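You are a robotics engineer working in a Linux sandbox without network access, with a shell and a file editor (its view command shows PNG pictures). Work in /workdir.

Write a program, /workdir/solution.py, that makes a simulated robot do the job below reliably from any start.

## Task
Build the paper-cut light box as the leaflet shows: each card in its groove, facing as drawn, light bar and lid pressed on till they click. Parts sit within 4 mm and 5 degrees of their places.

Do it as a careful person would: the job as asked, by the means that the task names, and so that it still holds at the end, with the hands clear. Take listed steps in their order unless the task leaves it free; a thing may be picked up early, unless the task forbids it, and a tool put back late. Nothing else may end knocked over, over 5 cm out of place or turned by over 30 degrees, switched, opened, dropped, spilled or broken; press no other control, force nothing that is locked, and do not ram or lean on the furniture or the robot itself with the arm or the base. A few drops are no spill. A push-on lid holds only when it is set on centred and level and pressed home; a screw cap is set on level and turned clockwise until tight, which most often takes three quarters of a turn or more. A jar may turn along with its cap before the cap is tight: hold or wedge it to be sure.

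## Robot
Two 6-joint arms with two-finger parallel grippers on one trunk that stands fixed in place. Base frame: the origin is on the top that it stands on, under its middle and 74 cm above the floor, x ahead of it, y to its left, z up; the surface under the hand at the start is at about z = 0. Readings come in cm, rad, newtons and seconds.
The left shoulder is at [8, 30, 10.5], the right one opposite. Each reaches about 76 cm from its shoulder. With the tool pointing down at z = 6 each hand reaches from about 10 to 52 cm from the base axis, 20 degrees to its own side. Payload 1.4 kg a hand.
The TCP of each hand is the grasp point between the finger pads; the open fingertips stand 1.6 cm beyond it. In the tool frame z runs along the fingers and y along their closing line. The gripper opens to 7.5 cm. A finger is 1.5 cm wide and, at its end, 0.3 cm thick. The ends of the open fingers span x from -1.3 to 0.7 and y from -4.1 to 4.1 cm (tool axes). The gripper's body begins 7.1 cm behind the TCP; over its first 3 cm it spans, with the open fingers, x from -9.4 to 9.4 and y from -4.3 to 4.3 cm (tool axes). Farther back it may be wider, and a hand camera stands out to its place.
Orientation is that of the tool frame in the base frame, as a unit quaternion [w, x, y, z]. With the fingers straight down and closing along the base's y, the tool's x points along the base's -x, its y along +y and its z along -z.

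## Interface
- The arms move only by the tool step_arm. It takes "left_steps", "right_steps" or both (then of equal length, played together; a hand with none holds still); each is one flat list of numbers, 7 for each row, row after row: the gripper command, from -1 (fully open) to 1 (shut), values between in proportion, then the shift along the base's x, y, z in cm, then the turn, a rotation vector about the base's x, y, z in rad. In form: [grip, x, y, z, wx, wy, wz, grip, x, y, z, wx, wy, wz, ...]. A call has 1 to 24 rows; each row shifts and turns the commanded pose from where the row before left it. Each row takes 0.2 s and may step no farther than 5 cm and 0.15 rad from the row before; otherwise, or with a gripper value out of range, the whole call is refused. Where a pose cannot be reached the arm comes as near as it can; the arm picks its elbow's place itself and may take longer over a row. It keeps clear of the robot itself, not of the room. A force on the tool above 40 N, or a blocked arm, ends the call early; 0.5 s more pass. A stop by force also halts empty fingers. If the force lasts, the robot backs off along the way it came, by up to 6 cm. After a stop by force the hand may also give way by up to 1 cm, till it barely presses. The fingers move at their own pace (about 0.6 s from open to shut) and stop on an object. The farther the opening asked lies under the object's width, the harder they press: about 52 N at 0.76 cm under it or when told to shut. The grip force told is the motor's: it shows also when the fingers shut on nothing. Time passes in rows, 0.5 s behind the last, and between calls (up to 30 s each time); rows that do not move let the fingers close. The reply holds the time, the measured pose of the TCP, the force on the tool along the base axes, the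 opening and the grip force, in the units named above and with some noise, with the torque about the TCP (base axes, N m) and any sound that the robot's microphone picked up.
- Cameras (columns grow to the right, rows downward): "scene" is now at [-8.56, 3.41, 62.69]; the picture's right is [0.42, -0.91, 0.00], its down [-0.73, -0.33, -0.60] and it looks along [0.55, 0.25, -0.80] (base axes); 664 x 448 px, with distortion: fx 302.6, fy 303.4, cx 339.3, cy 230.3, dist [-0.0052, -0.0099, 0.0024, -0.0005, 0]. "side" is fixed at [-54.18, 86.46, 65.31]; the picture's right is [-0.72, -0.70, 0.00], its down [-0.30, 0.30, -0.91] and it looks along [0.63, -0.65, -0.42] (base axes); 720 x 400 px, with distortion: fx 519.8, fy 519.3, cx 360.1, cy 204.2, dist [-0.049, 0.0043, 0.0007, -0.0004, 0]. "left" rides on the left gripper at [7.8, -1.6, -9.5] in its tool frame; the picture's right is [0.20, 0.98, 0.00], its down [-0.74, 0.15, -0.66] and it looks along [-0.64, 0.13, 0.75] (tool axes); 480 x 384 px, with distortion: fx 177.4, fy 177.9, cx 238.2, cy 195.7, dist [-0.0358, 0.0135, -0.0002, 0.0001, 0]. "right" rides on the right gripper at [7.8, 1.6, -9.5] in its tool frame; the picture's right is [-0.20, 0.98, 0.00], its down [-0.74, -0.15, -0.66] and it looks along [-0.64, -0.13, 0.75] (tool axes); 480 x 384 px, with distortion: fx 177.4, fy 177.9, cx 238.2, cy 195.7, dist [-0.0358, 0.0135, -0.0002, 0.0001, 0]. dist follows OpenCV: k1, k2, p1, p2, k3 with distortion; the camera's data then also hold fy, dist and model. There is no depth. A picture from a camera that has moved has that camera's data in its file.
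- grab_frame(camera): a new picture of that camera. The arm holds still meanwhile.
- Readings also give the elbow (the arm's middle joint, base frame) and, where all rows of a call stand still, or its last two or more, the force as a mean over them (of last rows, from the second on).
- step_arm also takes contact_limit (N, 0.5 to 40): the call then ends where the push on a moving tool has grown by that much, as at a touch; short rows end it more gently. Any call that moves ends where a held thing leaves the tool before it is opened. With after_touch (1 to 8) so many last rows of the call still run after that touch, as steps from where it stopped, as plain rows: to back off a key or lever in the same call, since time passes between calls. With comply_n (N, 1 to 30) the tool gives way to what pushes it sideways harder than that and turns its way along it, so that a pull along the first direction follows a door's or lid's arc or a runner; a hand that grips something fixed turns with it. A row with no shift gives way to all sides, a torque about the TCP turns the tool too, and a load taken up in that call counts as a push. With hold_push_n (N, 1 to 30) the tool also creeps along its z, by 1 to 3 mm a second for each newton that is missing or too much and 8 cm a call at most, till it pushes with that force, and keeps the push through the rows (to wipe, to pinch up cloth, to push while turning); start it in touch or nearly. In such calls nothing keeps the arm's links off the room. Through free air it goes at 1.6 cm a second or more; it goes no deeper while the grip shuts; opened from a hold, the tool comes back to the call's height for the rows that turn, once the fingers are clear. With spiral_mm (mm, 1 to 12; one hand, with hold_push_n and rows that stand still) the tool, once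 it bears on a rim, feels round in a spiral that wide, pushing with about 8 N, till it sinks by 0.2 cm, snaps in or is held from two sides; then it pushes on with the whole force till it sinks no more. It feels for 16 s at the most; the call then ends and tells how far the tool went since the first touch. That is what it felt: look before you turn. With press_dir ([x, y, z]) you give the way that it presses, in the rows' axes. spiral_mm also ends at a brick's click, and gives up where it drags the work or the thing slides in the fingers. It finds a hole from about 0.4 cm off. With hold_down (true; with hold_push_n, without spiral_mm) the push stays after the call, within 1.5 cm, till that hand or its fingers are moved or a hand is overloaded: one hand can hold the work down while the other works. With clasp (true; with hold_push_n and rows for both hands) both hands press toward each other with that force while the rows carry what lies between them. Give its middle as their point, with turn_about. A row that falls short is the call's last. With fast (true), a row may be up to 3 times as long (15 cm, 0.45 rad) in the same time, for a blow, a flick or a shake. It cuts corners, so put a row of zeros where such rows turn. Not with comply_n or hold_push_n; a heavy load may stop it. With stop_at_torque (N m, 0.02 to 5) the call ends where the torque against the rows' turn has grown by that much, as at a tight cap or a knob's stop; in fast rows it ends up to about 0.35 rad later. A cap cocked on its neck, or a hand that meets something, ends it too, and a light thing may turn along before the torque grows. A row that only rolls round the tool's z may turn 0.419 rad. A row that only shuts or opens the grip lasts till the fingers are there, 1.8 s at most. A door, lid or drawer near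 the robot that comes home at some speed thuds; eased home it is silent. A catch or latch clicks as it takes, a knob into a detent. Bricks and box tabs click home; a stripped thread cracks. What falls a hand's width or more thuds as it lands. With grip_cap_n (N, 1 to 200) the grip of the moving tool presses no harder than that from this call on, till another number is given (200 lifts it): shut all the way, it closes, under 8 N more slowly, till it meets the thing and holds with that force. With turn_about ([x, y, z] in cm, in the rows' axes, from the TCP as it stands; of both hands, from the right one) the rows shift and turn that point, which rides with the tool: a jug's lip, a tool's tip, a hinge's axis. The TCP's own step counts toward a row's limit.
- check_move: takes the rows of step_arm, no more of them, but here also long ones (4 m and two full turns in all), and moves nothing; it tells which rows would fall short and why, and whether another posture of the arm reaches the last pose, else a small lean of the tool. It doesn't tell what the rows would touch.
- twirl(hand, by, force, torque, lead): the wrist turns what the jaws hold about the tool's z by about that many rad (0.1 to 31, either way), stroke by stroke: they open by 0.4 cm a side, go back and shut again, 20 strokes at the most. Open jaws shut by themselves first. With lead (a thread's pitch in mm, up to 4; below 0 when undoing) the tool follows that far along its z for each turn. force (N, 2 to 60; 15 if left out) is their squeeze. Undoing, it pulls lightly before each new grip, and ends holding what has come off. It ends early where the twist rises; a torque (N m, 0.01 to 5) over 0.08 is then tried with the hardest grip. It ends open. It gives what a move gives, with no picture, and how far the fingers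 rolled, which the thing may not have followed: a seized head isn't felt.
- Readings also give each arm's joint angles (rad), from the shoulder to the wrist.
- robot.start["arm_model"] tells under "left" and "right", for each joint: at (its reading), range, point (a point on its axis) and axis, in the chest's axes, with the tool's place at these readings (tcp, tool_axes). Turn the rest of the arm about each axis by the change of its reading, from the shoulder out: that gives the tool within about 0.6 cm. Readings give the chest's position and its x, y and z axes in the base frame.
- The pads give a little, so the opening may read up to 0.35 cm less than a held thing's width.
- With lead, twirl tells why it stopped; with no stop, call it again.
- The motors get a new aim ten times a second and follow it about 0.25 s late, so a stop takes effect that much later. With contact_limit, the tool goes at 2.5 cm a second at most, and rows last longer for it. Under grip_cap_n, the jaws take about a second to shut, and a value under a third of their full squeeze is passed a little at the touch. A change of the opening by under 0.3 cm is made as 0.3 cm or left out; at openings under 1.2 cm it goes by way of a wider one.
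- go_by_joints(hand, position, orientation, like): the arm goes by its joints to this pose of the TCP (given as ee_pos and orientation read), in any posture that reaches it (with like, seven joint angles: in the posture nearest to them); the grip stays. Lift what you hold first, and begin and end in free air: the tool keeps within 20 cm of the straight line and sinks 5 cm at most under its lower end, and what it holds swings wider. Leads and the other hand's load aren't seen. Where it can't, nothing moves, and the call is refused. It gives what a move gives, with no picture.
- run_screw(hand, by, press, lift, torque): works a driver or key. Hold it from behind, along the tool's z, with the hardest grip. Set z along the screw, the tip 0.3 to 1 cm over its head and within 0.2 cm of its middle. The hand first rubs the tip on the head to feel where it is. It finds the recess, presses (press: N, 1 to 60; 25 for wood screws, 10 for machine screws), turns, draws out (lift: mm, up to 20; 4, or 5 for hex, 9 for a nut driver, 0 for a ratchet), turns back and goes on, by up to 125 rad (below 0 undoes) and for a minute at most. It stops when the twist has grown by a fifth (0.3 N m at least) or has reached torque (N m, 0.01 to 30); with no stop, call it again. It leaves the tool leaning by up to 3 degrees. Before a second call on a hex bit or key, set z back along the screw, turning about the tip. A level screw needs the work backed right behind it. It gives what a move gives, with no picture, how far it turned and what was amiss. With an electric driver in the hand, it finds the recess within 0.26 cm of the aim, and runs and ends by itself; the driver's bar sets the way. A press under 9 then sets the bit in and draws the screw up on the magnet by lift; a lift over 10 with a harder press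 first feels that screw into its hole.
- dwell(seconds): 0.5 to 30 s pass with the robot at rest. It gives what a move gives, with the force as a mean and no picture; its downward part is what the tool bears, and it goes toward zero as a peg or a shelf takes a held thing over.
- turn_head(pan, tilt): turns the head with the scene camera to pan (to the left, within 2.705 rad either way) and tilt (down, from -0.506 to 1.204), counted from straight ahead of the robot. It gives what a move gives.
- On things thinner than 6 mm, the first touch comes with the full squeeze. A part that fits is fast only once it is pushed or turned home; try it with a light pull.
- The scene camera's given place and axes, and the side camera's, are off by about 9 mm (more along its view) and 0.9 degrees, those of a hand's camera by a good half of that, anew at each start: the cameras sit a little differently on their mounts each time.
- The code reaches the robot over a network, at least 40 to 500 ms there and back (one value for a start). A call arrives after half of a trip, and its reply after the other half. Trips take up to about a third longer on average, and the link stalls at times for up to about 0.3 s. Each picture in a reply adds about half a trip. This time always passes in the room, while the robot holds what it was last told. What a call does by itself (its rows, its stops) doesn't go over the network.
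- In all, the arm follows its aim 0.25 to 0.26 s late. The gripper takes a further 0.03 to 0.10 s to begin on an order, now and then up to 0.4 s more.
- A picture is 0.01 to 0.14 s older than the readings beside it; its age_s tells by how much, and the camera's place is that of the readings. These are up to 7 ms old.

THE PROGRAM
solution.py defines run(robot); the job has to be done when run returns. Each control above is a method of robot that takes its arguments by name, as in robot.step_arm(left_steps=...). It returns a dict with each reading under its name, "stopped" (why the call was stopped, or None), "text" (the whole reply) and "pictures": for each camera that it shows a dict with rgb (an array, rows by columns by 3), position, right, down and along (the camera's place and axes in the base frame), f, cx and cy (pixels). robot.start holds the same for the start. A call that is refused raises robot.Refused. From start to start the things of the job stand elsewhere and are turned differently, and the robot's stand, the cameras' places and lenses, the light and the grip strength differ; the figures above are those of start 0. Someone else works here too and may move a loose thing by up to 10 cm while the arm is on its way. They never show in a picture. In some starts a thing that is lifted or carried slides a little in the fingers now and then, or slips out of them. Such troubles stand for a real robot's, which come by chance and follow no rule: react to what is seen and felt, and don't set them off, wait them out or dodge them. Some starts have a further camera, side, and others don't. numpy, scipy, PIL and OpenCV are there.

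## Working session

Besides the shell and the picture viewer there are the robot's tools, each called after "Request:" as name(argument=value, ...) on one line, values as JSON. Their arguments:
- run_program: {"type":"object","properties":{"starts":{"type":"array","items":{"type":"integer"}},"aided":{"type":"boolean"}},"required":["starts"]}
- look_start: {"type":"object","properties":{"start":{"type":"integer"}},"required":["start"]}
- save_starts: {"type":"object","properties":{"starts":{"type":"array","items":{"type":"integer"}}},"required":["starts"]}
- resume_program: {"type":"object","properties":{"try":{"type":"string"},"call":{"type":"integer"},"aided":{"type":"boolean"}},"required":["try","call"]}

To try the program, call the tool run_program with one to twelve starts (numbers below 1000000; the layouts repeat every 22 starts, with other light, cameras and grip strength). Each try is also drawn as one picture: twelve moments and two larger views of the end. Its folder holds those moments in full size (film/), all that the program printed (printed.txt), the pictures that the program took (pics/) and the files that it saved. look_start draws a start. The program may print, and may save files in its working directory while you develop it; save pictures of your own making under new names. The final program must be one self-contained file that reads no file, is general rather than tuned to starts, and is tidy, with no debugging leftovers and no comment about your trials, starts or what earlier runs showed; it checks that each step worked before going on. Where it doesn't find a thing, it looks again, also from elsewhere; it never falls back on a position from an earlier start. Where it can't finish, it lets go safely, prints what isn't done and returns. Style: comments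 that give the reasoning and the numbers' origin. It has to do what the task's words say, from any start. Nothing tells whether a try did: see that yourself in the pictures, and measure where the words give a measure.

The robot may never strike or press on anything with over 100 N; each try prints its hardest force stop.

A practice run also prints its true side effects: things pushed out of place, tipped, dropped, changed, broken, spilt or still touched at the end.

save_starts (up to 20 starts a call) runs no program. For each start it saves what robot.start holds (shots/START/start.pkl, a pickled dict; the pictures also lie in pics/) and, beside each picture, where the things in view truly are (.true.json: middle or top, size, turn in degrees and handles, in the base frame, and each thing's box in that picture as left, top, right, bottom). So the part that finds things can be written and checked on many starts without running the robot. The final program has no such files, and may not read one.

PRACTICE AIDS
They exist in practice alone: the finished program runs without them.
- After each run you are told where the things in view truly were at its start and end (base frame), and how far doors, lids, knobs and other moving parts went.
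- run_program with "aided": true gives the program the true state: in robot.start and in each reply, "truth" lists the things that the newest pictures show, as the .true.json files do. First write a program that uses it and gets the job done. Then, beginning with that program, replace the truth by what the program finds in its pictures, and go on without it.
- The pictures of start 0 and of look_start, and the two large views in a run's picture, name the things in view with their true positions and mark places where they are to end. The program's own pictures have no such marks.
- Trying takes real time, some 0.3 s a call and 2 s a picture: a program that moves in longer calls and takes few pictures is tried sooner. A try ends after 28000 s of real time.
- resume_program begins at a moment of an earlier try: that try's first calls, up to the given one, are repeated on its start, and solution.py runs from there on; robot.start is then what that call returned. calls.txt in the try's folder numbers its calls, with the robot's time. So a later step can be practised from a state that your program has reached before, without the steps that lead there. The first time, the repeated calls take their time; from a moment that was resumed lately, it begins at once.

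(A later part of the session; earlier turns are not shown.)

```bash
cd /workdir && cat src/c_vision.py src/d_arm.py
```

```text
# ------------------------------------------------------------------- pictures

class View:
    """One picture with its lens."""

    def __init__(self, picture, camera):
        self.camera, self.rgb = camera, np.asarray(picture['rgb'])
        self.image = cv2.GaussianBlur(self.rgb.astype(np.float32), (0, 0), 0.5)
        self.size = np.array(self.rgb.shape[1::-1])
        self.focal = np.array([picture['f'], picture.get('fy', picture['f'])])
        self.centre = np.array([picture['cx'], picture['cy']])
        self.dist = np.array(picture.get('dist', np.zeros(5)), float)
        self.told = pose(picture['position'], squared_up([picture[k] for k in ('right', 'down', 'along')]))

    def pixels(self, points):
        """Where points, given in the camera's axes, show (OpenCV's lens model)."""
        depth = np.maximum(points[..., 2], 0.3)
        x, y = np.clip(points[..., 0] / depth, -1.6, 1.6), np.clip(points[..., 1] / depth, -1.6, 1.6)
        k1, k2, p1, p2, k3 = self.dist
        r2 = x * x + y * y
        radial = 1 + r2 * (k1 + r2 * (k2 + r2 * k3))
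        return np.stack([x * radial + 2 * p1 * x * y + p2 * (r2 + 2 * x * x),
                         y * radial + 2 * p2 * x * y + p1 * (r2 + 2 * y * y)], -1) * self.focal + self.centre

    def shows(self, points):
        uv = self.pixels(points)
        return (points[..., 2] > 1) & (uv > 2).all(-1) & (uv < self.size - 3).all(-1)

    def colours(self, uv):
        uv = uv.astype(np.float32)
        return cv2.remap(self.image, uv[..., 0], uv[..., 1], cv2.INTER_LINEAR, borderMode=cv2.BORDER_REPLICATE)


class Outline:
    """A shape's visible edge points at pose M (camera's axes), and for each the
    places across the edge where the picture has a fitting step in colour."""

    def __init__(self, view, shape, M, blockers):
        eye = inv(M)[:3, 3]
        sight = unit(eye - shape.point)
        first, second = (sight * shape.first).sum(1) > 0, (sight * shape.second).sum(1) > 0
        keep = np.flatnonzero(((first != second) | (first & shape.crease)) & view.shows(xf(M, shape.point)))
        keep = keep[~hidden(shape.point[keep], eye, shape.planes, -0.02)]
        for B, planes, grown in blockers:
            keep = keep[~hidden(xf(inv(B) @ M, shape.point[keep]), inv(B)[:3, 3], planes, grown)]
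        self.view, self.shape, self.keep, self.M = view, shape, keep, M
        # A rounded edge shows where the sight grazes it, or as a crease in its middle.
        outward, grazed = shape.first[keep] + shape.second[keep], np.cross(sight[keep], shape.along[keep])
        shown = np.where((first != second)[keep, None], grazed * (grazed * outward).sum(1)[:, None], outward)
        points = shape.point[keep] + shape.radius[keep, None] * (unit(shown) - outward)
        self.uv = view.pixels(xf(M, points))

        def slope(direction):
            return (view.pixels(xf(M, points + 1e-3 * direction)) - self.uv) * 1e3

        # The normal in the picture points onto face 1, or onto the thing.
        stretch = slope(shape.along[keep])
        self.tangent = unit(stretch)
        self.normal = self.tangent[:, ::-1] * [1, -1]
        inward = slope(-np.where(first[keep, None], shape.second[keep], shape.first[keep]))
        self.normal *= np.where((inward * self.normal).sum(1) < 0, -1, 1)[:, None]
        self.shade = np.where(first[keep], shape.shade[keep], np.minimum(shape.shade[keep], 0))
        by_shift = np.stack([(slope(axis) * self.normal).sum(1) for axis in np.eye(3)], 1)
        self.J = np.hstack([by_shift, np.cross(points, by_shift)])
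        # Besides their own scatter (0.35 px), the points of an edge share an error
        # from blur (0.2 px) and from the model (0.15 mm), which no number of them averages out.
        fellows = np.bincount(shape.edge[keep], minlength=1)[shape.edge[keep]]
        self.weight = 1 / (0.35 ** 2 + fellows * (0.2 ** 2 + (0.015 * norm(by_shift)) ** 2))
        self.share = np.minimum(norm(stretch), 8)
        self.share /= self.share.sum() + 1e-9

    def scan(self, reach):
        across = np.arange(-reach - 2, reach + 2.1, 0.5)
        line = self.uv[:, None] + across[:, None] * self.normal[:, None]
        colour = sum(self.view.colours(line + k * self.tangent[:, None]) for k in (-1, 0, 1)) / 3
        step = colour[:, 4:-2] - colour[:, 2:-4]
        size = norm(step) * (step.sum(-1) * self.shade[:, None] >= 0)
        before, peak, after = size[:, :-2], size[:, 1:-1], size[:, 2:]
        strength = np.where((peak >= before) & (peak > after), peak ** 1.5 / (peak ** 1.5 + 14 ** 1.5), 0)
        # Stepping onto a tinted edge, the colour has to come nearer to the tint.
        off = norm(chroma(colour) - chroma(self.shape.tint[self.keep, None]))
        strength *= np.clip(0.7 + np.nan_to_num(off[:, 1:-7] - off[:, 7:-1], nan=1) / 0.25, 0.1, 1)
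        place = across[4:-4] + 0.25 * (before - after) / np.minimum(before - 2 * peak + after, -1e-6)
        best = np.argsort(-strength, axis=1)[:, :max(3, int(reach) // 2)]
        self.reach, self.profile = reach, strength.astype(np.float32)
        self.place, self.strength = np.take_along_axis(place, best, 1), np.take_along_axis(strength, best, 1)
        self.place[self.strength == 0] = 0

    def rough_support(self, twists, width):
        """A quick score for very many twists: how near the points come to any step."""
        wide = cv2.dilate(self.profile, np.ones((1, 2 * round(width) + 1)))
        wide = cv2.blur(wide, (2 * round(2 * width) + 1, 1))
        wide[:, [0, -1]] = 0
        column = np.clip(np.rint((twists @ self.J.T + self.reach) * 2).astype(int), 0, wide.shape[1] - 1)
        return wide[np.arange(len(wide)), column] @ self.share

    def nearest(self, twists, width):
        """For each twist and point: the best step within about `width` px, and its worth."""
        miss = self.place - (twists @ self.J.T)[..., None]
        worth = self.strength * np.exp(-0.5 * (miss / width) ** 2)
        return self.place[np.arange(len(self.place)), worth.argmax(-1)], worth.max(-1)

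    def pull(self, twists, widths, prior, offset):
        """Reweighted least squares from each twist, with ever less tolerance."""
        for width in widths:
            place, worth = self.nearest(twists, width)
            weighted = (worth * self.weight / max(1, width ** 2))[..., None] * self.J
            push = np.einsum('knc,kn->kc', weighted, place) - prior @ offset
            twists = np.linalg.solve(weighted.transpose(0, 2, 1) @ self.J + prior, push[..., None])[..., 0]
        return twists


class Fit:
    """A pose M of a shape in a camera's axes, and what the picture says about it."""

    def __init__(self, outline, expected_count):
        place, worth = (a[0] for a in outline.nearest(np.zeros((1, 6)), 0.8))
        weighted = outline.J.T * worth * outline.weight
        self.M, self.outline, self.worth, self.miss = outline.M, outline, worth, place
        self.information, self.push = weighted @ outline.J, weighted @ place
        # The share of the edges found. Points that this pose hides count as found by chance, which is 0.3.
        self.support = 0.3 + (worth @ outline.share - 0.3) * min(1, len(worth) / expected_count)
        marked = outline.shape.marked
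        self.mark = worth[marked[outline.keep]].sum() / marked.sum() if marked.any() else 1.0


def fit_shape(view, shape, expected, covariance, blockers):
    """Fit a shape near its expected pose. Gives None where too little of it shows."""
    prior = np.linalg.inv(covariance + np.diag(spread(0.003, 0.01) ** 2))
    dice = np.random.default_rng(0)

    def outline_at(M, reach):
        outline = Outline(view, shape, M, blockers)
        if len(outline.keep) < 12:
            return None
        if reach is None:
            outline.doubt = np.sqrt(np.percentile(((outline.J @ covariance) * outline.J).sum(1), 85))
            reach = int(np.clip(3 * outline.doubt + 2, 3, 45))
        outline.scan(reach)
        return outline

    def merit(support, twist):
        # A tenth more of the edges found outweighs about 3.5 standard deviations.
        return 60 * support - 0.5 * np.einsum('...a,ab,...b->...', twist, prior, twist)

    wide = outline_at(expected, None)
    if wide is None:
        return None
    twists = dice.multivariate_normal(np.zeros(6), 1.5 * covariance, 6000 if wide.doubt > 3 else 600,
                                      check_valid='ignore')
    twists[0] = 0
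    width = float(np.clip(wide.doubt / 3, 1, 4))
    twists = twists[np.argsort(-wide.rough_support(twists, width))[:30]]
    twists = wide.pull(twists, np.geomspace(1.5 * width, 1, 7), prior, np.zeros(6))
    twists = twists[np.argsort(-merit(wide.nearest(twists, 1)[1] @ wide.share, twists))]
    fits, tried = [], []
    for twist in twists:
        if len(tried) == 4 or any(np.abs(wide.J @ (twist - other)).max() < 1.5 for other in tried):
            continue
        tried.append(twist)
        outline = outline_at(expected @ nudge(twist), 6)
        for widths in ((min(width, 2.5), 1.2, 1), (1, 0.8, 0.8)):
            if outline is not None:
                better = outline.pull(np.zeros((1, 6)), widths, prior, gap(expected, outline.M))[0]
                outline = outline_at(outline.M @ nudge(better), 3)
        if outline is not None:
            fits.append(Fit(outline, len(wide.keep)))
    return max(fits, key=lambda fit: merit(fit.support, gap(expected, fit.M)), default=None)


def candidates(view, camera, shape, known, right_end):
    """The likeliest poses of a shape that stands on the mat, anywhere in the arms' reach
    left of y = right_end, each with its score. What the known boxes cover is left out."""
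    # Between cameras and lights a colour varies by about 0.1 in chroma, a strong
    # one by more, and its brightness by a factor of 1.6.
    tint, light = chroma(shape.colour), np.log((view.image.mean(-1) + 20) / (np.mean(shape.colour) + 20))
    like = np.exp(-0.5 * ((norm(chroma(view.image) - tint) / (0.1 + 0.15 * norm(tint))) ** 2 + (light / 0.5) ** 2))
    for points in box_corners(inv(camera) @ known):
        points = np.linspace(points[:, None], points, 12).reshape(-1, 3)
        points = points[np.abs(points[:, :2]).max(1) < 1.6 * points[:, 2]]
        if len(points):
            cv2.fillConvexPoly(like, cv2.convexHull(np.rint(view.pixels(points)).astype(np.int32)), -1)

    def scores(places):
        turned = Rotation.from_rotvec(places[:, 2:] * Z).as_matrix()
        points = shape.probes.reshape(-1, 3) @ turned.swapaxes(1, 2) + (places * (1, 1, 0) + MAT * Z)[:, None]
        points = xf(inv(camera), points)
        column, row = np.moveaxis(np.clip(np.rint(view.pixels(points)), 0, view.size - 1).astype(int), -1, 0)
        found = np.where(view.shows(points), like[row, column], -1)
        on, off = found[:, ::2], found[:, 1::2]
        visible = (on >= 0) & (off >= 0)
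        return (np.clip(2 * (on - off), -0.4, 1) * visible).mean(1) / np.maximum(visible.mean(1), 0.7)

    spots = np.array(list(itertools.product(np.arange(10, 52, 0.6), np.arange(right_end, 58, 0.6), [0])))
    places = [spots + yaw * Z for yaw in np.radians(np.arange(-90, 90, 6))]
    score, places = np.concatenate([scores(group) for group in places]), np.vstack(places)
    finer = np.array(list(itertools.product((-2, -1, 0, 1, 2), repeat=3))) * (0.15, 0.15, 0.025)
    for _ in range(6):
        near = places[score.argmax()] + finer
        x, y, yaw = near[scores(near).argmax()]
        yield pose((x, y, MAT), rot(yaw * Z)), scores(near).max()
        score[norm((places - (x, y, yaw)) * (1, 1, 5)) < 2] = -1


class Belief:
    """A Kalman filter over named poses and vectors; a pose varies by a twist in its own axes."""

    def __init__(self):
        self.value, self.rows, self.covariance = {}, {}, np.zeros((0, 0))

    def __getitem__(self, name):
        return self.value[name]

    def set(self, name, value, deviations):
        """Start afresh on one entry, unrelated to the others."""
        if name not in self.rows:
            self.rows[name] = len(self.covariance) + np.arange(len(deviations))
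            self.covariance = np.pad(self.covariance, (0, len(deviations)))
        self.value[name] = value
        self.covariance[self.rows[name], :] = self.covariance[:, self.rows[name]] = 0
        self.loosen(name, deviations)

    def loosen(self, name, deviations):
        self.covariance[self.rows[name], self.rows[name]] += np.square(deviations)

    def fade(self, name, kept, deviations):
        """Let a vector drift back toward zero with these long-run deviations."""
        scale = np.ones(len(self.covariance))
        scale[self.rows[name]] = kept
        self.value[name] = self.value[name] * kept
        self.covariance *= np.outer(scale, scale)
        self.loosen(name, deviations * np.sqrt(1 - kept ** 2))

    @staticmethod
    def shifted(value, step):
        return value @ nudge(step) if value.ndim == 2 else value + step

    def slope(self, place, state):
        base, slope = place(state), np.zeros((6, len(self.covariance)))
        for name, rows in self.rows.items():
            def probe(step):
                return place({**state, name: self.shifted(state[name], 1e-4 * step)})
            if not np.array_equal(probe(np.ones(len(rows))), base):
                slope[:, rows] = np.transpose([gap(base, probe(step)) * 1e4 for step in np.eye(len(rows))])
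        return slope

    def doubt(self, place):
        """The covariance of the pose that `place` makes of the state."""
        slope = self.slope(place, self.value)
        return slope @ self.covariance @ slope.T

    def absorb(self, place, fit):
        """Take in a fit of the pose `place`, linearising anew three times."""
        step, state = np.zeros(len(self.covariance)), self.value
        for _ in range(3):
            slope = self.slope(place, state)
            cross = self.covariance @ slope.T
            gain = cross @ np.linalg.inv(np.eye(6) + fit.information @ slope @ cross)
            step = gain @ (fit.push - fit.information @ (gap(fit.M, place(state)) - slope @ step))
            state = {name: self.shifted(self.value[name], step[rows]) for name, rows in self.rows.items()}
        self.covariance -= gain @ fit.information @ cross.T
        self.value, self.covariance = state, (self.covariance + self.covariance.T) / 2


# ----------------------------------------------------------------------- arms

HANDS = ('left', 'right')
SIDE = {'left': 1, 'right': -1}
OTHER = {'left': 'right', 'right': 'left'}
JOINTS = [0, 1, 3, 4, 5, 6]                         # the third reading is a fixed joint
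MOUNT = {hand: pose((7.785, -1.617 * s, -9.5), squared_up(
    [(0.203 * s, 0.979, 0), (-0.738, 0.153 * s, -0.657), (-0.643, 0.133 * s, 0.754)])) for hand, s in SIDE.items()}
# Measured on the arms, per joint: how far it trails its command through friction,
# how far the link trails the reading through gear play, and N cm per rad.
FRICTION_LAG = np.array([7.7, 23.5, 19, 23, 18.5, 16]) * 1e-3
GEAR_PLAY = np.array([3.5, 1.2, 0.3, 0.6, 2.3, 0.8]) * 1e-3
STIFFNESS = np.array([8000, 8000, 8000, 1000, 1000, 1000])
LEVER = np.array([1, 1, 1, 15, 15, 15])             # weighs a turn by how far it moves a held part
HAND_BODY = {hand: boxes(((-9.4, -4.3, -9.5), (0.7, 4.3, -6.5)),                # slide of the jaws
                         ((-7.6, -3.2, -21), (-1.2, 3.2, -9.5)),                # motors
                         ((-2, -2.2 * s, -11.8), (8, 0.4 * s, -9.8)),           # camera stalk
                         ((6.8, -3.1 * s, -12), (10, -0.2 * s, -8.6)))          # camera
             for hand, s in SIDE.items()}


class Chain:
    """One arm's kinematics, for one set of joint angles or a stack of them."""

    def __init__(self, start, hand):
        model = start['arm_model'][hand]
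        chest = pose(start['chest position'], squared_up(start['chest axes']))
        self.at = np.array(model['at'])[JOINTS]
        self.low, self.high = np.array(model['range'])[JOINTS].T
        self.points = xf(chest, np.array(model['point'])[JOINTS])
        self.axes = unit(np.array(model['axis'])[JOINTS] @ chest[:3, :3].T)
        self.home = chest @ pose(model['tcp'], squared_up(model['tool_axes']))
        self.screws = np.zeros((6, 4, 4))
        self.screws[:, :3, :3] = np.cross(np.eye(3), self.axes[:, None])
        self.screws[:, :3, 3] = np.cross(self.points, self.axes)

    def frames(self, q):
        """The tool's pose, and a point on and the direction of each joint's axis."""
        angle = (q - self.at)[..., None, None]
        moves = np.eye(4) + np.sin(angle) * self.screws + (1 - np.cos(angle)) * (self.screws @ self.screws)
        for i in range(1, 6):
            moves[..., i, :, :] = moves[..., i - 1, :, :] @ moves[..., i, :, :]
        turned = moves[..., :3, :3]
        return (moves[..., 5, :, :] @ self.home, (turned @ self.points[..., None])[..., 0] + moves[..., :3, 3],
                (turned @ self.axes[..., None])[..., 0])

    def tool(self, q):
        return self.frames(q)[0]

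    def jacobian(self, q):
        T, points, axes = self.frames(q)
        return T, np.concatenate([np.cross(axes, T[..., None, :3, 3] - points), axes], -1).swapaxes(-1, -2)

    def solve(self, goal, near):
        """Joint angles for tool poses, and their room to the joint limits (below 0: out of reach)."""
        q = np.broadcast_to(near, goal.shape[:-2] + (6,)).copy()
        for _ in range(30):
            T, J = self.jacobian(q)
            spin = rotvec((goal[..., :3, :3] @ T[..., :3, :3].swapaxes(-1, -2)).reshape(-1, 3, 3))
            miss = np.concatenate([goal[..., :3, 3] - T[..., :3, 3], spin.reshape(q.shape[:-1] + (3,))], -1) * LEVER
            if np.abs(miss).max() < 1e-3:
                break
            Jt = (J * LEVER[:, None]).swapaxes(-1, -2)
            step = np.linalg.solve(Jt @ Jt.swapaxes(-1, -2) + 0.1 * np.eye(6), Jt @ miss[..., None])[..., 0]
            q += step * np.minimum(1, 0.5 / (np.abs(step).max(-1, keepdims=True) + 1e-9))
        return q, np.where(norm(miss) < 0.02, self.room(q), -1.0)

    def room(self, q):
        return np.minimum(q - self.low, self.high - q).min(-1)

    def links(self, q):
        """Boxes round the upper arm, the forearm with its raised elbow, and the wrist."""
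        _, points, axes = self.frames(q)
        stack = np.zeros(q.shape[:-1] + (3, 4, 4))
        for i, (width, depth, raised) in enumerate(((3.2, 3.2, 0), (3.8, 5.8, 2.5), (3.5, 6, -1))):
            a, b = points[..., i + 1, :], points[..., i + 2, :]
            along, across = unit(b - a), axes[..., 1, :]
            up = np.cross(along, across)
            stack[..., i, :3, :] = np.stack([(b - a) / 2 + 3.5 * along, width * across, depth * up,
                                             (a + b) / 2 + raised * up], -1)
        stack[..., 3, 3] = 1
        return stack


class Arm:
    """Moves one arm along paths of joint angles. `aim` is its command, `q` where it is."""

    def __init__(self, robot, hand):
        self.robot, self.hand, self.chain = robot, hand, Chain(robot.start, hand)
        self.q = self.aim = self.goal = self.chain.at
        self.bias = np.zeros(6)                     # shift and turn added to all commands
        self.grip, self.opening, self.heard = -1.0, robot.start[hand + '_opening'], ''

    def send(self, commands, pace=1.0, rest=0):
        """Play joint commands as rows; at pace 1 a row is at most 3 cm or 0.14 rad long."""
        line = [self.aim]
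        for command in np.clip(np.reshape(commands, (-1, 6)), self.chain.low + 0.004, self.chain.high - 0.004):
            step = gap(self.chain.tool(line[-1]), self.chain.tool(command))
            size = max(norm(step[:3]) / 3, norm(step[3:]) / 0.14, np.abs(command - line[-1]).max() / 0.14)
            line += list(np.linspace(line[-1], command, int(size / pace) + 2)[1:])
        line += line[-1:] * rest
        T = self.chain.tool(np.array(line[:25]))
        rows = np.hstack([np.full((len(T) - 1, 1), self.grip), np.diff(T[:, :3, 3], axis=0),
                          rotvec(T[1:, :3, :3] @ T[:-1, :3, :3].swapaxes(1, 2))])
        reply = self.robot.step_arm(**{self.hand + '_steps': rows.ravel().tolist()})
        self.aim = line[len(rows)]
        self.read(reply)
        if reply['stopped'] or any(words in reply['text'] for words in ('out of reach', 'would meet')):
            # The robot then takes the place where it stands as its command. It may
            # report mere lag as falling short; that stays under 0.1 rad a joint.
            behind, self.aim = np.abs(self.aim - self.q).max(), self.q.copy()
            if reply['stopped'] or behind > 0.1:
                raise Trouble(f'the {self.hand} arm was stopped: {reply["stopped"] or "it fell short"}')
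        if len(line) > 25:
            self.send(line[25:], pace)

    def read(self, reply):
        w, x, y, z = reply[self.hand + '_orientation']
        self.read_pose(pose(reply[self.hand + '_ee_pos'], Rotation.from_quat([x, y, z, w]).as_matrix()))
        self.opening, self.force = reply[self.hand + '_opening'], np.array(reply[self.hand + '_wrist_force'])
        self.heard += reply['text'].lower()

    def read_pose(self, T):
        """The tool's pose is told more finely than the joint angles are."""
        motors = self.chain.solve(T, self.q)[0]
        self.q = motors - GEAR_PLAY * np.clip((self.aim - motors) / FRICTION_LAG, -1, 1)

    def command_for(self, q):
        """The command that would hold the arm at q without friction, and each joint's lag there.
        The shoulder's lag and sag grow with its load, which goes with the wrist's reach."""
        points, shoulder = self.chain.frames(q)[1], np.eye(6)[1]
        reach = norm((points[3] - points[1])[:2])
        bias = np.clip(np.linalg.solve(self.chain.jacobian(q)[1], self.bias), -0.04, 0.04)
        return q + bias - 0.14e-3 * reach * shoulder, FRICTION_LAG + 0.75e-3 * (reach - 30) * shoulder

    def follow(self, path, pace=1.0):
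        """Run along a path, with each command ahead by the joint's lag."""
        commands, self.goal, lead = [], self.q, self.aim - self.command_for(self.q)[0]
        for q in path:
            command, lag = self.command_for(q)
            # The full lag is led once a joint has to go about 4 mrad one way.
            lead = np.clip(lead + 10 * (q - self.goal), -lag - GEAR_PLAY, lag + GEAR_PLAY)
            commands.append(command + lead)
            self.goal = q
        self.send(commands, pace, rest=1)

    def settle(self, q):
        """Friction stops the hand 1 to 2 mm off. Rocking each command about its goal,
        from above the lag to below it, leaves about 0.4 mm."""
        self.goal, (command, lag) = q, self.command_for(q)
        sway = lag * [1, 1, -1, 1, 1, 1]            # with these signs the joints' rocking partly cancels
        swings = [(-1) ** i * size * sway for i, size in enumerate(np.linspace(1.4, 0.7, 10))]
        self.send(command + np.vstack([np.repeat(swings, 2, 0), np.zeros(6)]))

    def learn(self, share):
        """Add a share of what the last move missed to all later commands."""
        most = spread(0.4, 1)
        self.bias = self.bias + share * np.clip(self.chain.jacobian(self.q)[1] @ (self.goal - self.q), -most, most)

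    def push(self, q, point, force):
        """Command the joints so far beyond q that their give makes this force at a point in the tool's axes."""
        T, J = self.chain.jacobian(q)
        give = J.T @ np.concatenate([force, np.cross(T[:3, :3] @ point, force)]) / STIFFNESS
        self.send(self.command_for(q)[0] + give, pace=0.2, rest=2)

    def jaws(self, opening):
        self.grip = 1 - opening / 3.75
        self.send([], rest=3)
```

```bash
cd /workdir && cat src/e_scene.py src/f_plan.py
```

```text
# ---------------------------------------------------------- what stands where

DOWN = pose(R=np.diag([-1.0, 1, -1]))
ON_MAT = spread((1, 1, 0.02), (0.02, 0.02, 5))       # a resting thing can only slide and turn
DRIFT = np.full(6, 0.007)                           # joint error that changes with the posture


def hand_pose(position, yaw, tilt, lean=0):
    """Fingers down, leaned along their closing line, tilted away from the camera, then turned."""
    return pose(position) @ turn(Z, yaw) @ turn(X, lean) @ turn(Y, -tilt) @ DOWN


def slide_of(name):
    """How a part can shift between the pads or in its seat: cards and bar in their plane, the lid on its round knob."""
    return spread(0.4, 4) if name == 'lid' else spread((0.03, 0.7, 0.6), (5, 0.5, 0.3))


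def upright(T):
    """The nearest pose that stands level on the mat."""
    return pose((*T[:2, 3], MAT), rot(np.arctan2(-T[0, 1], T[1, 1]) * Z))


class Scene:
    """The belief about arms, cameras and parts. A part's pose is kept in the axes
    of what carries it: a hand, the case, or (None) the mat."""

    def __init__(self, robot):
        self.robot, self.belief, self.carrier, self.racks = robot, Belief(), {}, {}
        self.arms = {hand: Arm(robot, hand) for hand in HANDS}
        self.last_seen = {hand: arm.q for hand, arm in self.arms.items()}
        # The deviations follow the errors stated for this robot's readings and cameras.
        self.belief.set('scene camera', np.eye(4), spread((0.5, 0.5, 1), 0.5))
        for hand in HANDS:
            self.belief.set(hand + ' camera', MOUNT[hand], spread((0.3, 0.3, 0.6), 0.4))
            self.belief.set(hand + ' foot', pose(self.arms[hand].chain.points[0]), spread(0.4, 0.9))
            self.belief.set(hand + ' joints', np.zeros(6), np.radians([0.9, 1, 1, 3, 1.4, 2.2]))
            self.belief.set(hand + ' drift', np.zeros(6), DRIFT)
            self.measure_fingers(View(robot.start['pictures'][hand], hand))

    # Places as functions of the filter's state.

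    def foot(self, hand, state):
        """What corrects an arm's readings: a pose before its chain, and joint offsets."""
        return (state[hand + ' foot'] @ pose(-self.arms[hand].chain.points[0]),
                state[hand + ' joints'] + state[hand + ' drift'])

    def place(self, name, state=None):
        state = state or self.belief.value
        if name in HANDS:
            foot, offsets = self.foot(name, state)
            return foot @ self.arms[name].chain.tool(self.arms[name].q + offsets)
        return self.place(self.carrier[name], state) @ state[name] if self.carrier[name] else state[name]

    def relative(self, name, to, state=None):
        return inv(self.place(to, state)) @ self.place(name, state)

    def eye(self, view, state=None):
        state = state or self.belief.value
        return (self.place(view.camera, state) if view.camera in HANDS else view.told) @ state[view.camera + ' camera']

    def joints_for(self, hand, tools):
        """The readings at which the tool truly is at these poses, and their room to the limits."""
        arm, (foot, offsets) = self.arms[hand], self.foot(hand, self.belief.value)
        q, room = arm.chain.solve(inv(foot) @ tools, arm.chain.at)
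        return q - offsets, np.minimum(room + 0.03, arm.chain.room(q - offsets))

    def arm_boxes(self, hand):
        foot, offsets = self.foot(hand, self.belief.value)
        return foot @ self.arms[hand].chain.links(self.arms[hand].q + offsets)

    # Looking.

    def picture(self, camera):
        view = View(self.robot.grab_frame(camera=camera)['pictures'][camera], camera)
        if camera in HANDS:
            self.arms[camera].read_pose(view.told @ inv(MOUNT[camera]))
        for hand, arm in self.arms.items():
            # The drift renews itself over about 2 rad of travel, and a little with any move.
            travel, self.last_seen[hand] = norm(arm.q - self.last_seen[hand]), arm.q
            self.belief.fade(hand + ' drift', np.exp(-travel / 2 - min(travel, 0.01)), DRIFT)
        return view

    def measure_fingers(self, view):
        """The fingers' outlines show how a hand's camera sits on it."""
        for side, finger in FINGERS.items():
            def seen(state):
                return inv(state[view.camera + ' camera']) @ pose(side * self.arms[view.camera].opening / 2 * Y)
            fit = fit_shape(view, finger, seen(self.belief.value), self.belief.doubt(seen), [])
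            if fit and fit.support > 0.6:
                self.belief.absorb(seen, fit)

    def blockers(self, view, name):
        """All that may hide a part, in the camera's axes, with how much to grow it."""
        found = [(self.place(other), SHAPES[other].planes, 0.08) for other in self.carrier if other != name]
        for hand, arm in self.arms.items():
            own = hand == view.camera
            found += [(self.place(hand) @ pose(side * arm.opening / 2 * Y), finger.planes, 0.12 if own else 0.3)
                      for side, finger in FINGERS.items()]
            found.append((self.place(hand), hull_planes(box_corners(HAND_BODY[hand][:2 if own else 4])), 0.2))
            if not own:
                found.append((np.eye(4), hull_planes(box_corners(self.arm_boxes(hand))), 0))
        return [(inv(self.eye(view)) @ T, planes, grown) for T, planes, grown in found]

    def measure(self, view, name):
        """Fit a part in a picture and take that in. Tells whether it is there, or None if it is hidden."""
        def seen(state):
            return inv(self.eye(view, state)) @ self.place(name, state)

        shape, carrier = SHAPES[name], self.carrier[name]
        expected, doubt, blockers = seen(self.belief.value), self.belief.doubt(seen), self.blockers(view, name)
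        fit = fit_shape(view, shape, expected, doubt, blockers)
        if fit is None:
            return None
        # The part may have been nudged or have slid in the fingers: that is believed where, in a
        # good view (which shows 0.3 to 0.6 of the edges), a freer fit finds clearly more of them.
        good_view, moved = len(fit.worth) > 0.2 * len(shape.point), False
        if good_view and (carrier not in HANDS or carrier == view.camera):
            slide = slide_of(name) if carrier else spread((0.7, 0.7, 0.1), (1, 1, 4))
            freer = fit_shape(view, shape, expected, doubt + np.diag(slide ** 2), blockers)
            if freer and freer.support > max(fit.support + 0.12, 0.45):
                fit, moved = freer, True
                self.belief.loosen(name, slide)
        trace('fit', view, name, fit, expected, moved)
        if fit.support > (0.35 if carrier == view.camera else 0.42):
            self.belief.absorb(seen, fit)
            return True
        return False if good_view else None

    def look(self, camera, *names):
        view = self.picture(camera)
        return {name: self.measure(view, name) for name in names}

    def search(self, view, name):
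        """Look for a part all over a picture, without regard to where it was."""
        shape, eye, best = SHAPES[name], self.eye(view), (0, None)
        self.carrier.pop(name, None)
        alike = [self.place(other) @ SHAPES[other].boxes for other in self.carrier
                 if other == 'case' or norm(chroma(SHAPES[other].colour) - chroma(shape.colour)) < 0.25]
        if name != 'case':
            alike.append(self.place('case') @ LEAFLETS)
        known = np.vstack(alike + [self.arm_boxes(hand) for hand in HANDS if hand != view.camera])
        loose = ON_MAT / 2 + (spread((0, 0, 0.03), (0.2, 2.5, 0)) if name in CARDS else 0)
        blockers = self.blockers(view, name)
        right_end = -55 if name == 'case' else self.place('case')[1, 3] + NEXT_MAT
        for T, score in candidates(view, eye, shape, known, right_end):
            doubt = self.belief.doubt(lambda state: inv(self.eye(view, state)) @ T) + np.diag(loose ** 2)
            fit = fit_shape(view, shape, inv(eye) @ T, doubt, blockers)
            trace('candidate', name, T, score, fit)
            if fit and fit.support > 0.47 and fit.mark > 0.7 and score > (0.4 if name == 'case' else 0.7):
                best = max(best, (score + fit.support, T), key=lambda pair: pair[0])
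        if best[1] is not None:
            self.belief.set(name, best[1], loose)
            self.carrier[name] = None
            self.measure(view, name)
            if name in CARDS:
                self.racks[name] = upright(self.place(name))
        return name in self.carrier


# ------------------------------------------------------------------- planning

ROOM = 0.035                                        # kept to the joint limits, as commands run ahead
FIXTURES = boxes(((-100, -150, -20), (150, 150, MAT)),           # table and mats
                 ((-8, -8, 0), (8, 8, 7)), ((-12, -4, 0), (3, 4, 70)),          # the head's stand
                 ((1, 25, 0), (11, 35, 14)), ((1, -35, 0), (11, -25, 14)))      # the arms' feet
ROUND_CASE = np.vstack([LEAFLETS, boxes(((-7.9, -8.7, 0), (7.9, 8.7, 0.8)),     # its jig
                                        ((-12, -110, 0), (24, NEXT_MAT, 4)))])  # the other kit
RACK = boxes(((-0.9, -5.2, 0), (0.9, 5.2, 1.4)))


def hand_boxes(hand, opening):
    return np.vstack([HAND_BODY[hand]] + [pose(s * opening / 2 * Y) @ finger.boxes for s, finger in FINGERS.items()])


def least_distance(moving, fixed):
    """For each stack of moving boxes, its distance to the fixed ones (coarse beyond 4 cm)."""
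    A, B = np.broadcast_arrays(moving[:, :, None], fixed[..., None, :, :, :])
    distance = (np.abs(A[..., :3, 3] - B[..., :3, 3]) - np.abs(moving[:, :, None, :3, :3]).sum(-1)
                - np.abs(fixed[..., None, :, :3, :3]).sum(-1)).max(-1)
    near = distance < 4
    distance[near] = np.maximum(distance[near], box_distance(A[near], B[near]))
    return distance.min((1, 2))


class Space:
    """The free space of one arm with what it holds, as things stand now."""

    def __init__(self, scene, hand, opening=None, without=None):
        self.chain, (self.foot, self.offsets) = scene.arms[hand].chain, scene.foot(hand, scene.belief.value)
        other = OTHER[hand]
        own = [hand_boxes(hand, scene.arms[hand].opening if opening is None else opening)]
        fixed = [FIXTURES, scene.place('case') @ ROUND_CASE, scene.arm_boxes(other),
                 scene.place(other) @ hand_boxes(other, scene.arms[other].opening)]
        fixed += [T @ RACK for name, T in scene.racks.items() if name != without]
        for name, carrier in scene.carrier.items():
            if name != without and carrier == hand:
                own.append(scene.belief[name] @ SHAPES[name].boxes)
            elif name != without:
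                fixed.append(scene.place(name) @ SHAPES[name].boxes)
        self.own, self.fixed = np.vstack(own), np.vstack(fixed)
        if without:                                 # to take a part, the fingertips go close to the mat
            self.fixed[0, 2, 3] -= 1

    def clearance(self, q):
        if len(q) > 200:
            return np.concatenate([self.clearance(half) for half in np.array_split(q, 2)])
        links = self.foot @ self.chain.links(q + self.offsets)
        hand = (self.foot @ self.chain.tool(q + self.offsets))[:, None] @ self.own
        return np.minimum(least_distance(np.concatenate([hand, links[:, 1:]], 1), self.fixed),
                          least_distance(hand, links[:, :1]))

    def route(self, start, goal):
        """Corners of a way in joint space, as far from all things as can be found (RRT-connect)."""
        ends, dice = np.array([start, goal]), np.random.default_rng(0)
        at_ends, room = self.clearance(ends), min(ROOM, self.chain.room(ends).min()) - 1e-6

        def advance(a, b):
            # Near an end that is itself close to something, it is enough to draw away from that.
            line = np.linspace(a, b, int(norm(b - a) / 0.03) + 2)
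            need = np.minimum(margin, (at_ends - 0.15 * abs(at_ends) - 0.02 + 3 * norm(line[:, None] - ends)).min(1))
            blocked = np.flatnonzero((self.clearance(line) < need) | (self.chain.room(line) < room))
            return (b, True) if len(blocked) == 0 else (line[max(blocked[0] - 2, 0)], False)

        def connect():
            trees = [[start]], [[goal]]             # each node is kept as its way from the root
            for count in range(400):
                target = dice.normal(start + dice.random() * (goal - start), dice.uniform(0.1, 0.6))
                target = np.clip(target, self.chain.low + ROOM, self.chain.high - ROOM) if count else goal
                for tree in trees[::-1] if count % 2 else trees:
                    way = tree[norm(np.array([way[-1] for way in tree]) - target).argmin()]
                    target, arrived = advance(way[-1], target)
                    tree.append(way + [target])
                if arrived:
                    return trees[0][-1] + trees[1][-1][-2::-1]
            return None

        for margin in (2.5, 1.6, 0.9):
            if advance(start, goal)[1]:
                return [goal]
            way = connect()
            if way:
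                break
        else:
            raise Trouble('there is no free way for the arm')
        for _ in range(4):
            fine = [q for a, b in zip(way, way[1:]) for q in np.linspace(a, b, 4)[:-1]] + way[-1:]
            way = [fine.pop()]
            while fine:
                fine = fine[:next((i for i, q in enumerate(fine) if advance(way[-1], q)[1]), len(fine)) + 1]
                way.append(fine.pop())
        return way[1:]


# How a part is handled: the opening to come in with, the width it is held at,
# and how far above its place the hand stops first.
Handling = namedtuple('Handling', 'opening width rise')
HANDLING = {**dict.fromkeys(CARDS, Handling(2.4, 2 * CARD_X, 2.6)),
            'bar': Handling(3.0, 2 * BAR_X, 3.0), 'lid': Handling(4.2, 2 * KNOB_RADIUS, 3.0)}
Grip = namedtuple('Grip', 'worth hand flip tool q')


def way_in(name, side):
    """A part's stations on the way to its seat, in the case's axes.

    Grooves and clips have mouths that forgive 2.5 mm across the part, but along it
    there is 1 mm of play and no lead-in. So the end on one side goes in first, well
    clear of the wall, and slides out to the wall; the other end then has all the play.
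    While only in the mouths the part leans a little, which the wrist reaches better."""
    if name == 'lid':
        return [pose(rise * Z) @ SEATS[name] for rise in (1.5, 0)]

    def held(from_wall, depth, slope, lean):
        return (pose((SEATS[name][0, 3], side * (INNER_Y - from_wall), RIM - depth)) @ turn(Y, -lean)
                @ turn(X, -side * slope) @ pose(-side * SHAPES[name].high[1] * Y))
    if name == 'bar':                               # its clips stand out 8 mm from the walls, the ribs 5 mm
        return [held(0.55, -0.7, 6, 4), held(0.5, 0.4, 6, 3), held(0.08, 0.9, 6, 2), held(0.08, 1.4, 2, 1), SEATS[name]]
    return [held(0.35, -0.7, 6, 4), held(0.3, 0.4, 6, 3), held(0.04, 0.9, 6, 2), held(0.03, 1.7, 2, 1), held(0.1, 4, 0, 0)]


def grips_on(name, any_hold):
    """Tool poses in the part's axes, each with a cost.

    Cards and bar are pinched by their faces from above, best in the middle. At a
    tilt of 15 degrees a push straight down passes through the soft wrist."""
    if name in CARDS:
        depth, choices = CARD_Z - 1.2, ((-90, 90), range(0, 52, 3), np.arange(-5, 5.1, 0.5), [0])
    elif name == 'lid':
        depth, choices = LID_Z + 0.3, (range(-180, 180, 15), range(0, 45, 3), [0], [0])
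    elif any_hold:
        depth, choices = 0.2, ((*range(-100, -79, 5), *range(80, 101, 5)), range(-18, 31, 6),
                               (-6.4, -4, -2, 0, 2, 4, 6.4), range(-25, 26, 5))
    else:
        depth, choices = 0.3, ((-90, 90), range(3, 28, 3), (-1, 0, 1), [0])
    for yaw, tilt, y, lean in itertools.product(*choices):
        # Tilt and lean lower one corner of the fingertips, which must stay clear of what lies below.
        dip = np.abs(np.sin(np.radians([tilt, lean]))) @ (0.65, HANDLING[name].opening / 2) * (name not in CARDS)
        yield (hand_pose((0, y, depth + dip), yaw, tilt, lean) @ pose(-FINGERTIP * Z),
               (y / 5) ** 2 + ((tilt - 15) / 25) ** 2 + abs(lean) / 8 + (name == 'bar') * abs(abs(yaw) - 90) / 15)


def pinched(name, T):
    """A part's pose in the tool's axes once the pads have centred it and, if it is flat, squared it."""
    axis = np.cross(T[:3, 0] * np.sign(T[1, 0]), Y) * (name != 'lid')
    T = pose(R=rot(unit(axis) * np.arcsin(norm(axis)))) @ T
    return pose(-T[1, 3] * Y) @ T


def choose_grip(scene, name, origin, any_hold=False):
    """The best grip, or None, with which a hand can take a part at `origin` and,
    unless any hold will do, bring it to its seat. The bar fits either way round."""
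    tools, costs = map(np.array, zip(*grips_on(name, any_hold)))
    grips = []
    for hand, flip in itertools.product(HANDS, (0, 180) if name == 'bar' and not any_hold else (0,)):
        q, room = scene.joints_for(hand, origin @ turn(Z, flip) @ tools)
        for station in [] if any_hold else way_in(name, SIDE[hand]):
            room = np.minimum(room, scene.joints_for(hand, scene.place('case') @ station @ tools)[1])
        reached = np.flatnonzero(room > ROOM)
        if len(reached):
            space = Space(scene, hand, HANDLING[name].opening, name)
            clear = space.clearance(q[reached])
            worth = 25 * np.minimum(room[reached], 0.14) + 8 * np.minimum(clear, 1) - costs[reached]
            if any_hold:                            # a skew grip swings the bar, better not against something
                swung = np.array([origin @ T @ pinched(name, inv(T)) @ SHAPES[name].boxes for T in tools[reached]])
                worth += 3 * np.minimum(least_distance(swung, space.fixed[1:]), 0.4)
            free = clear > (0.2 if any_hold else 0.55)
            grips += [Grip(merit, hand, flip, tools[i], q[i]) for merit, i in zip(worth[free], reached[free])]
    return max(grips, key=lambda grip: grip.worth, default=None)
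```

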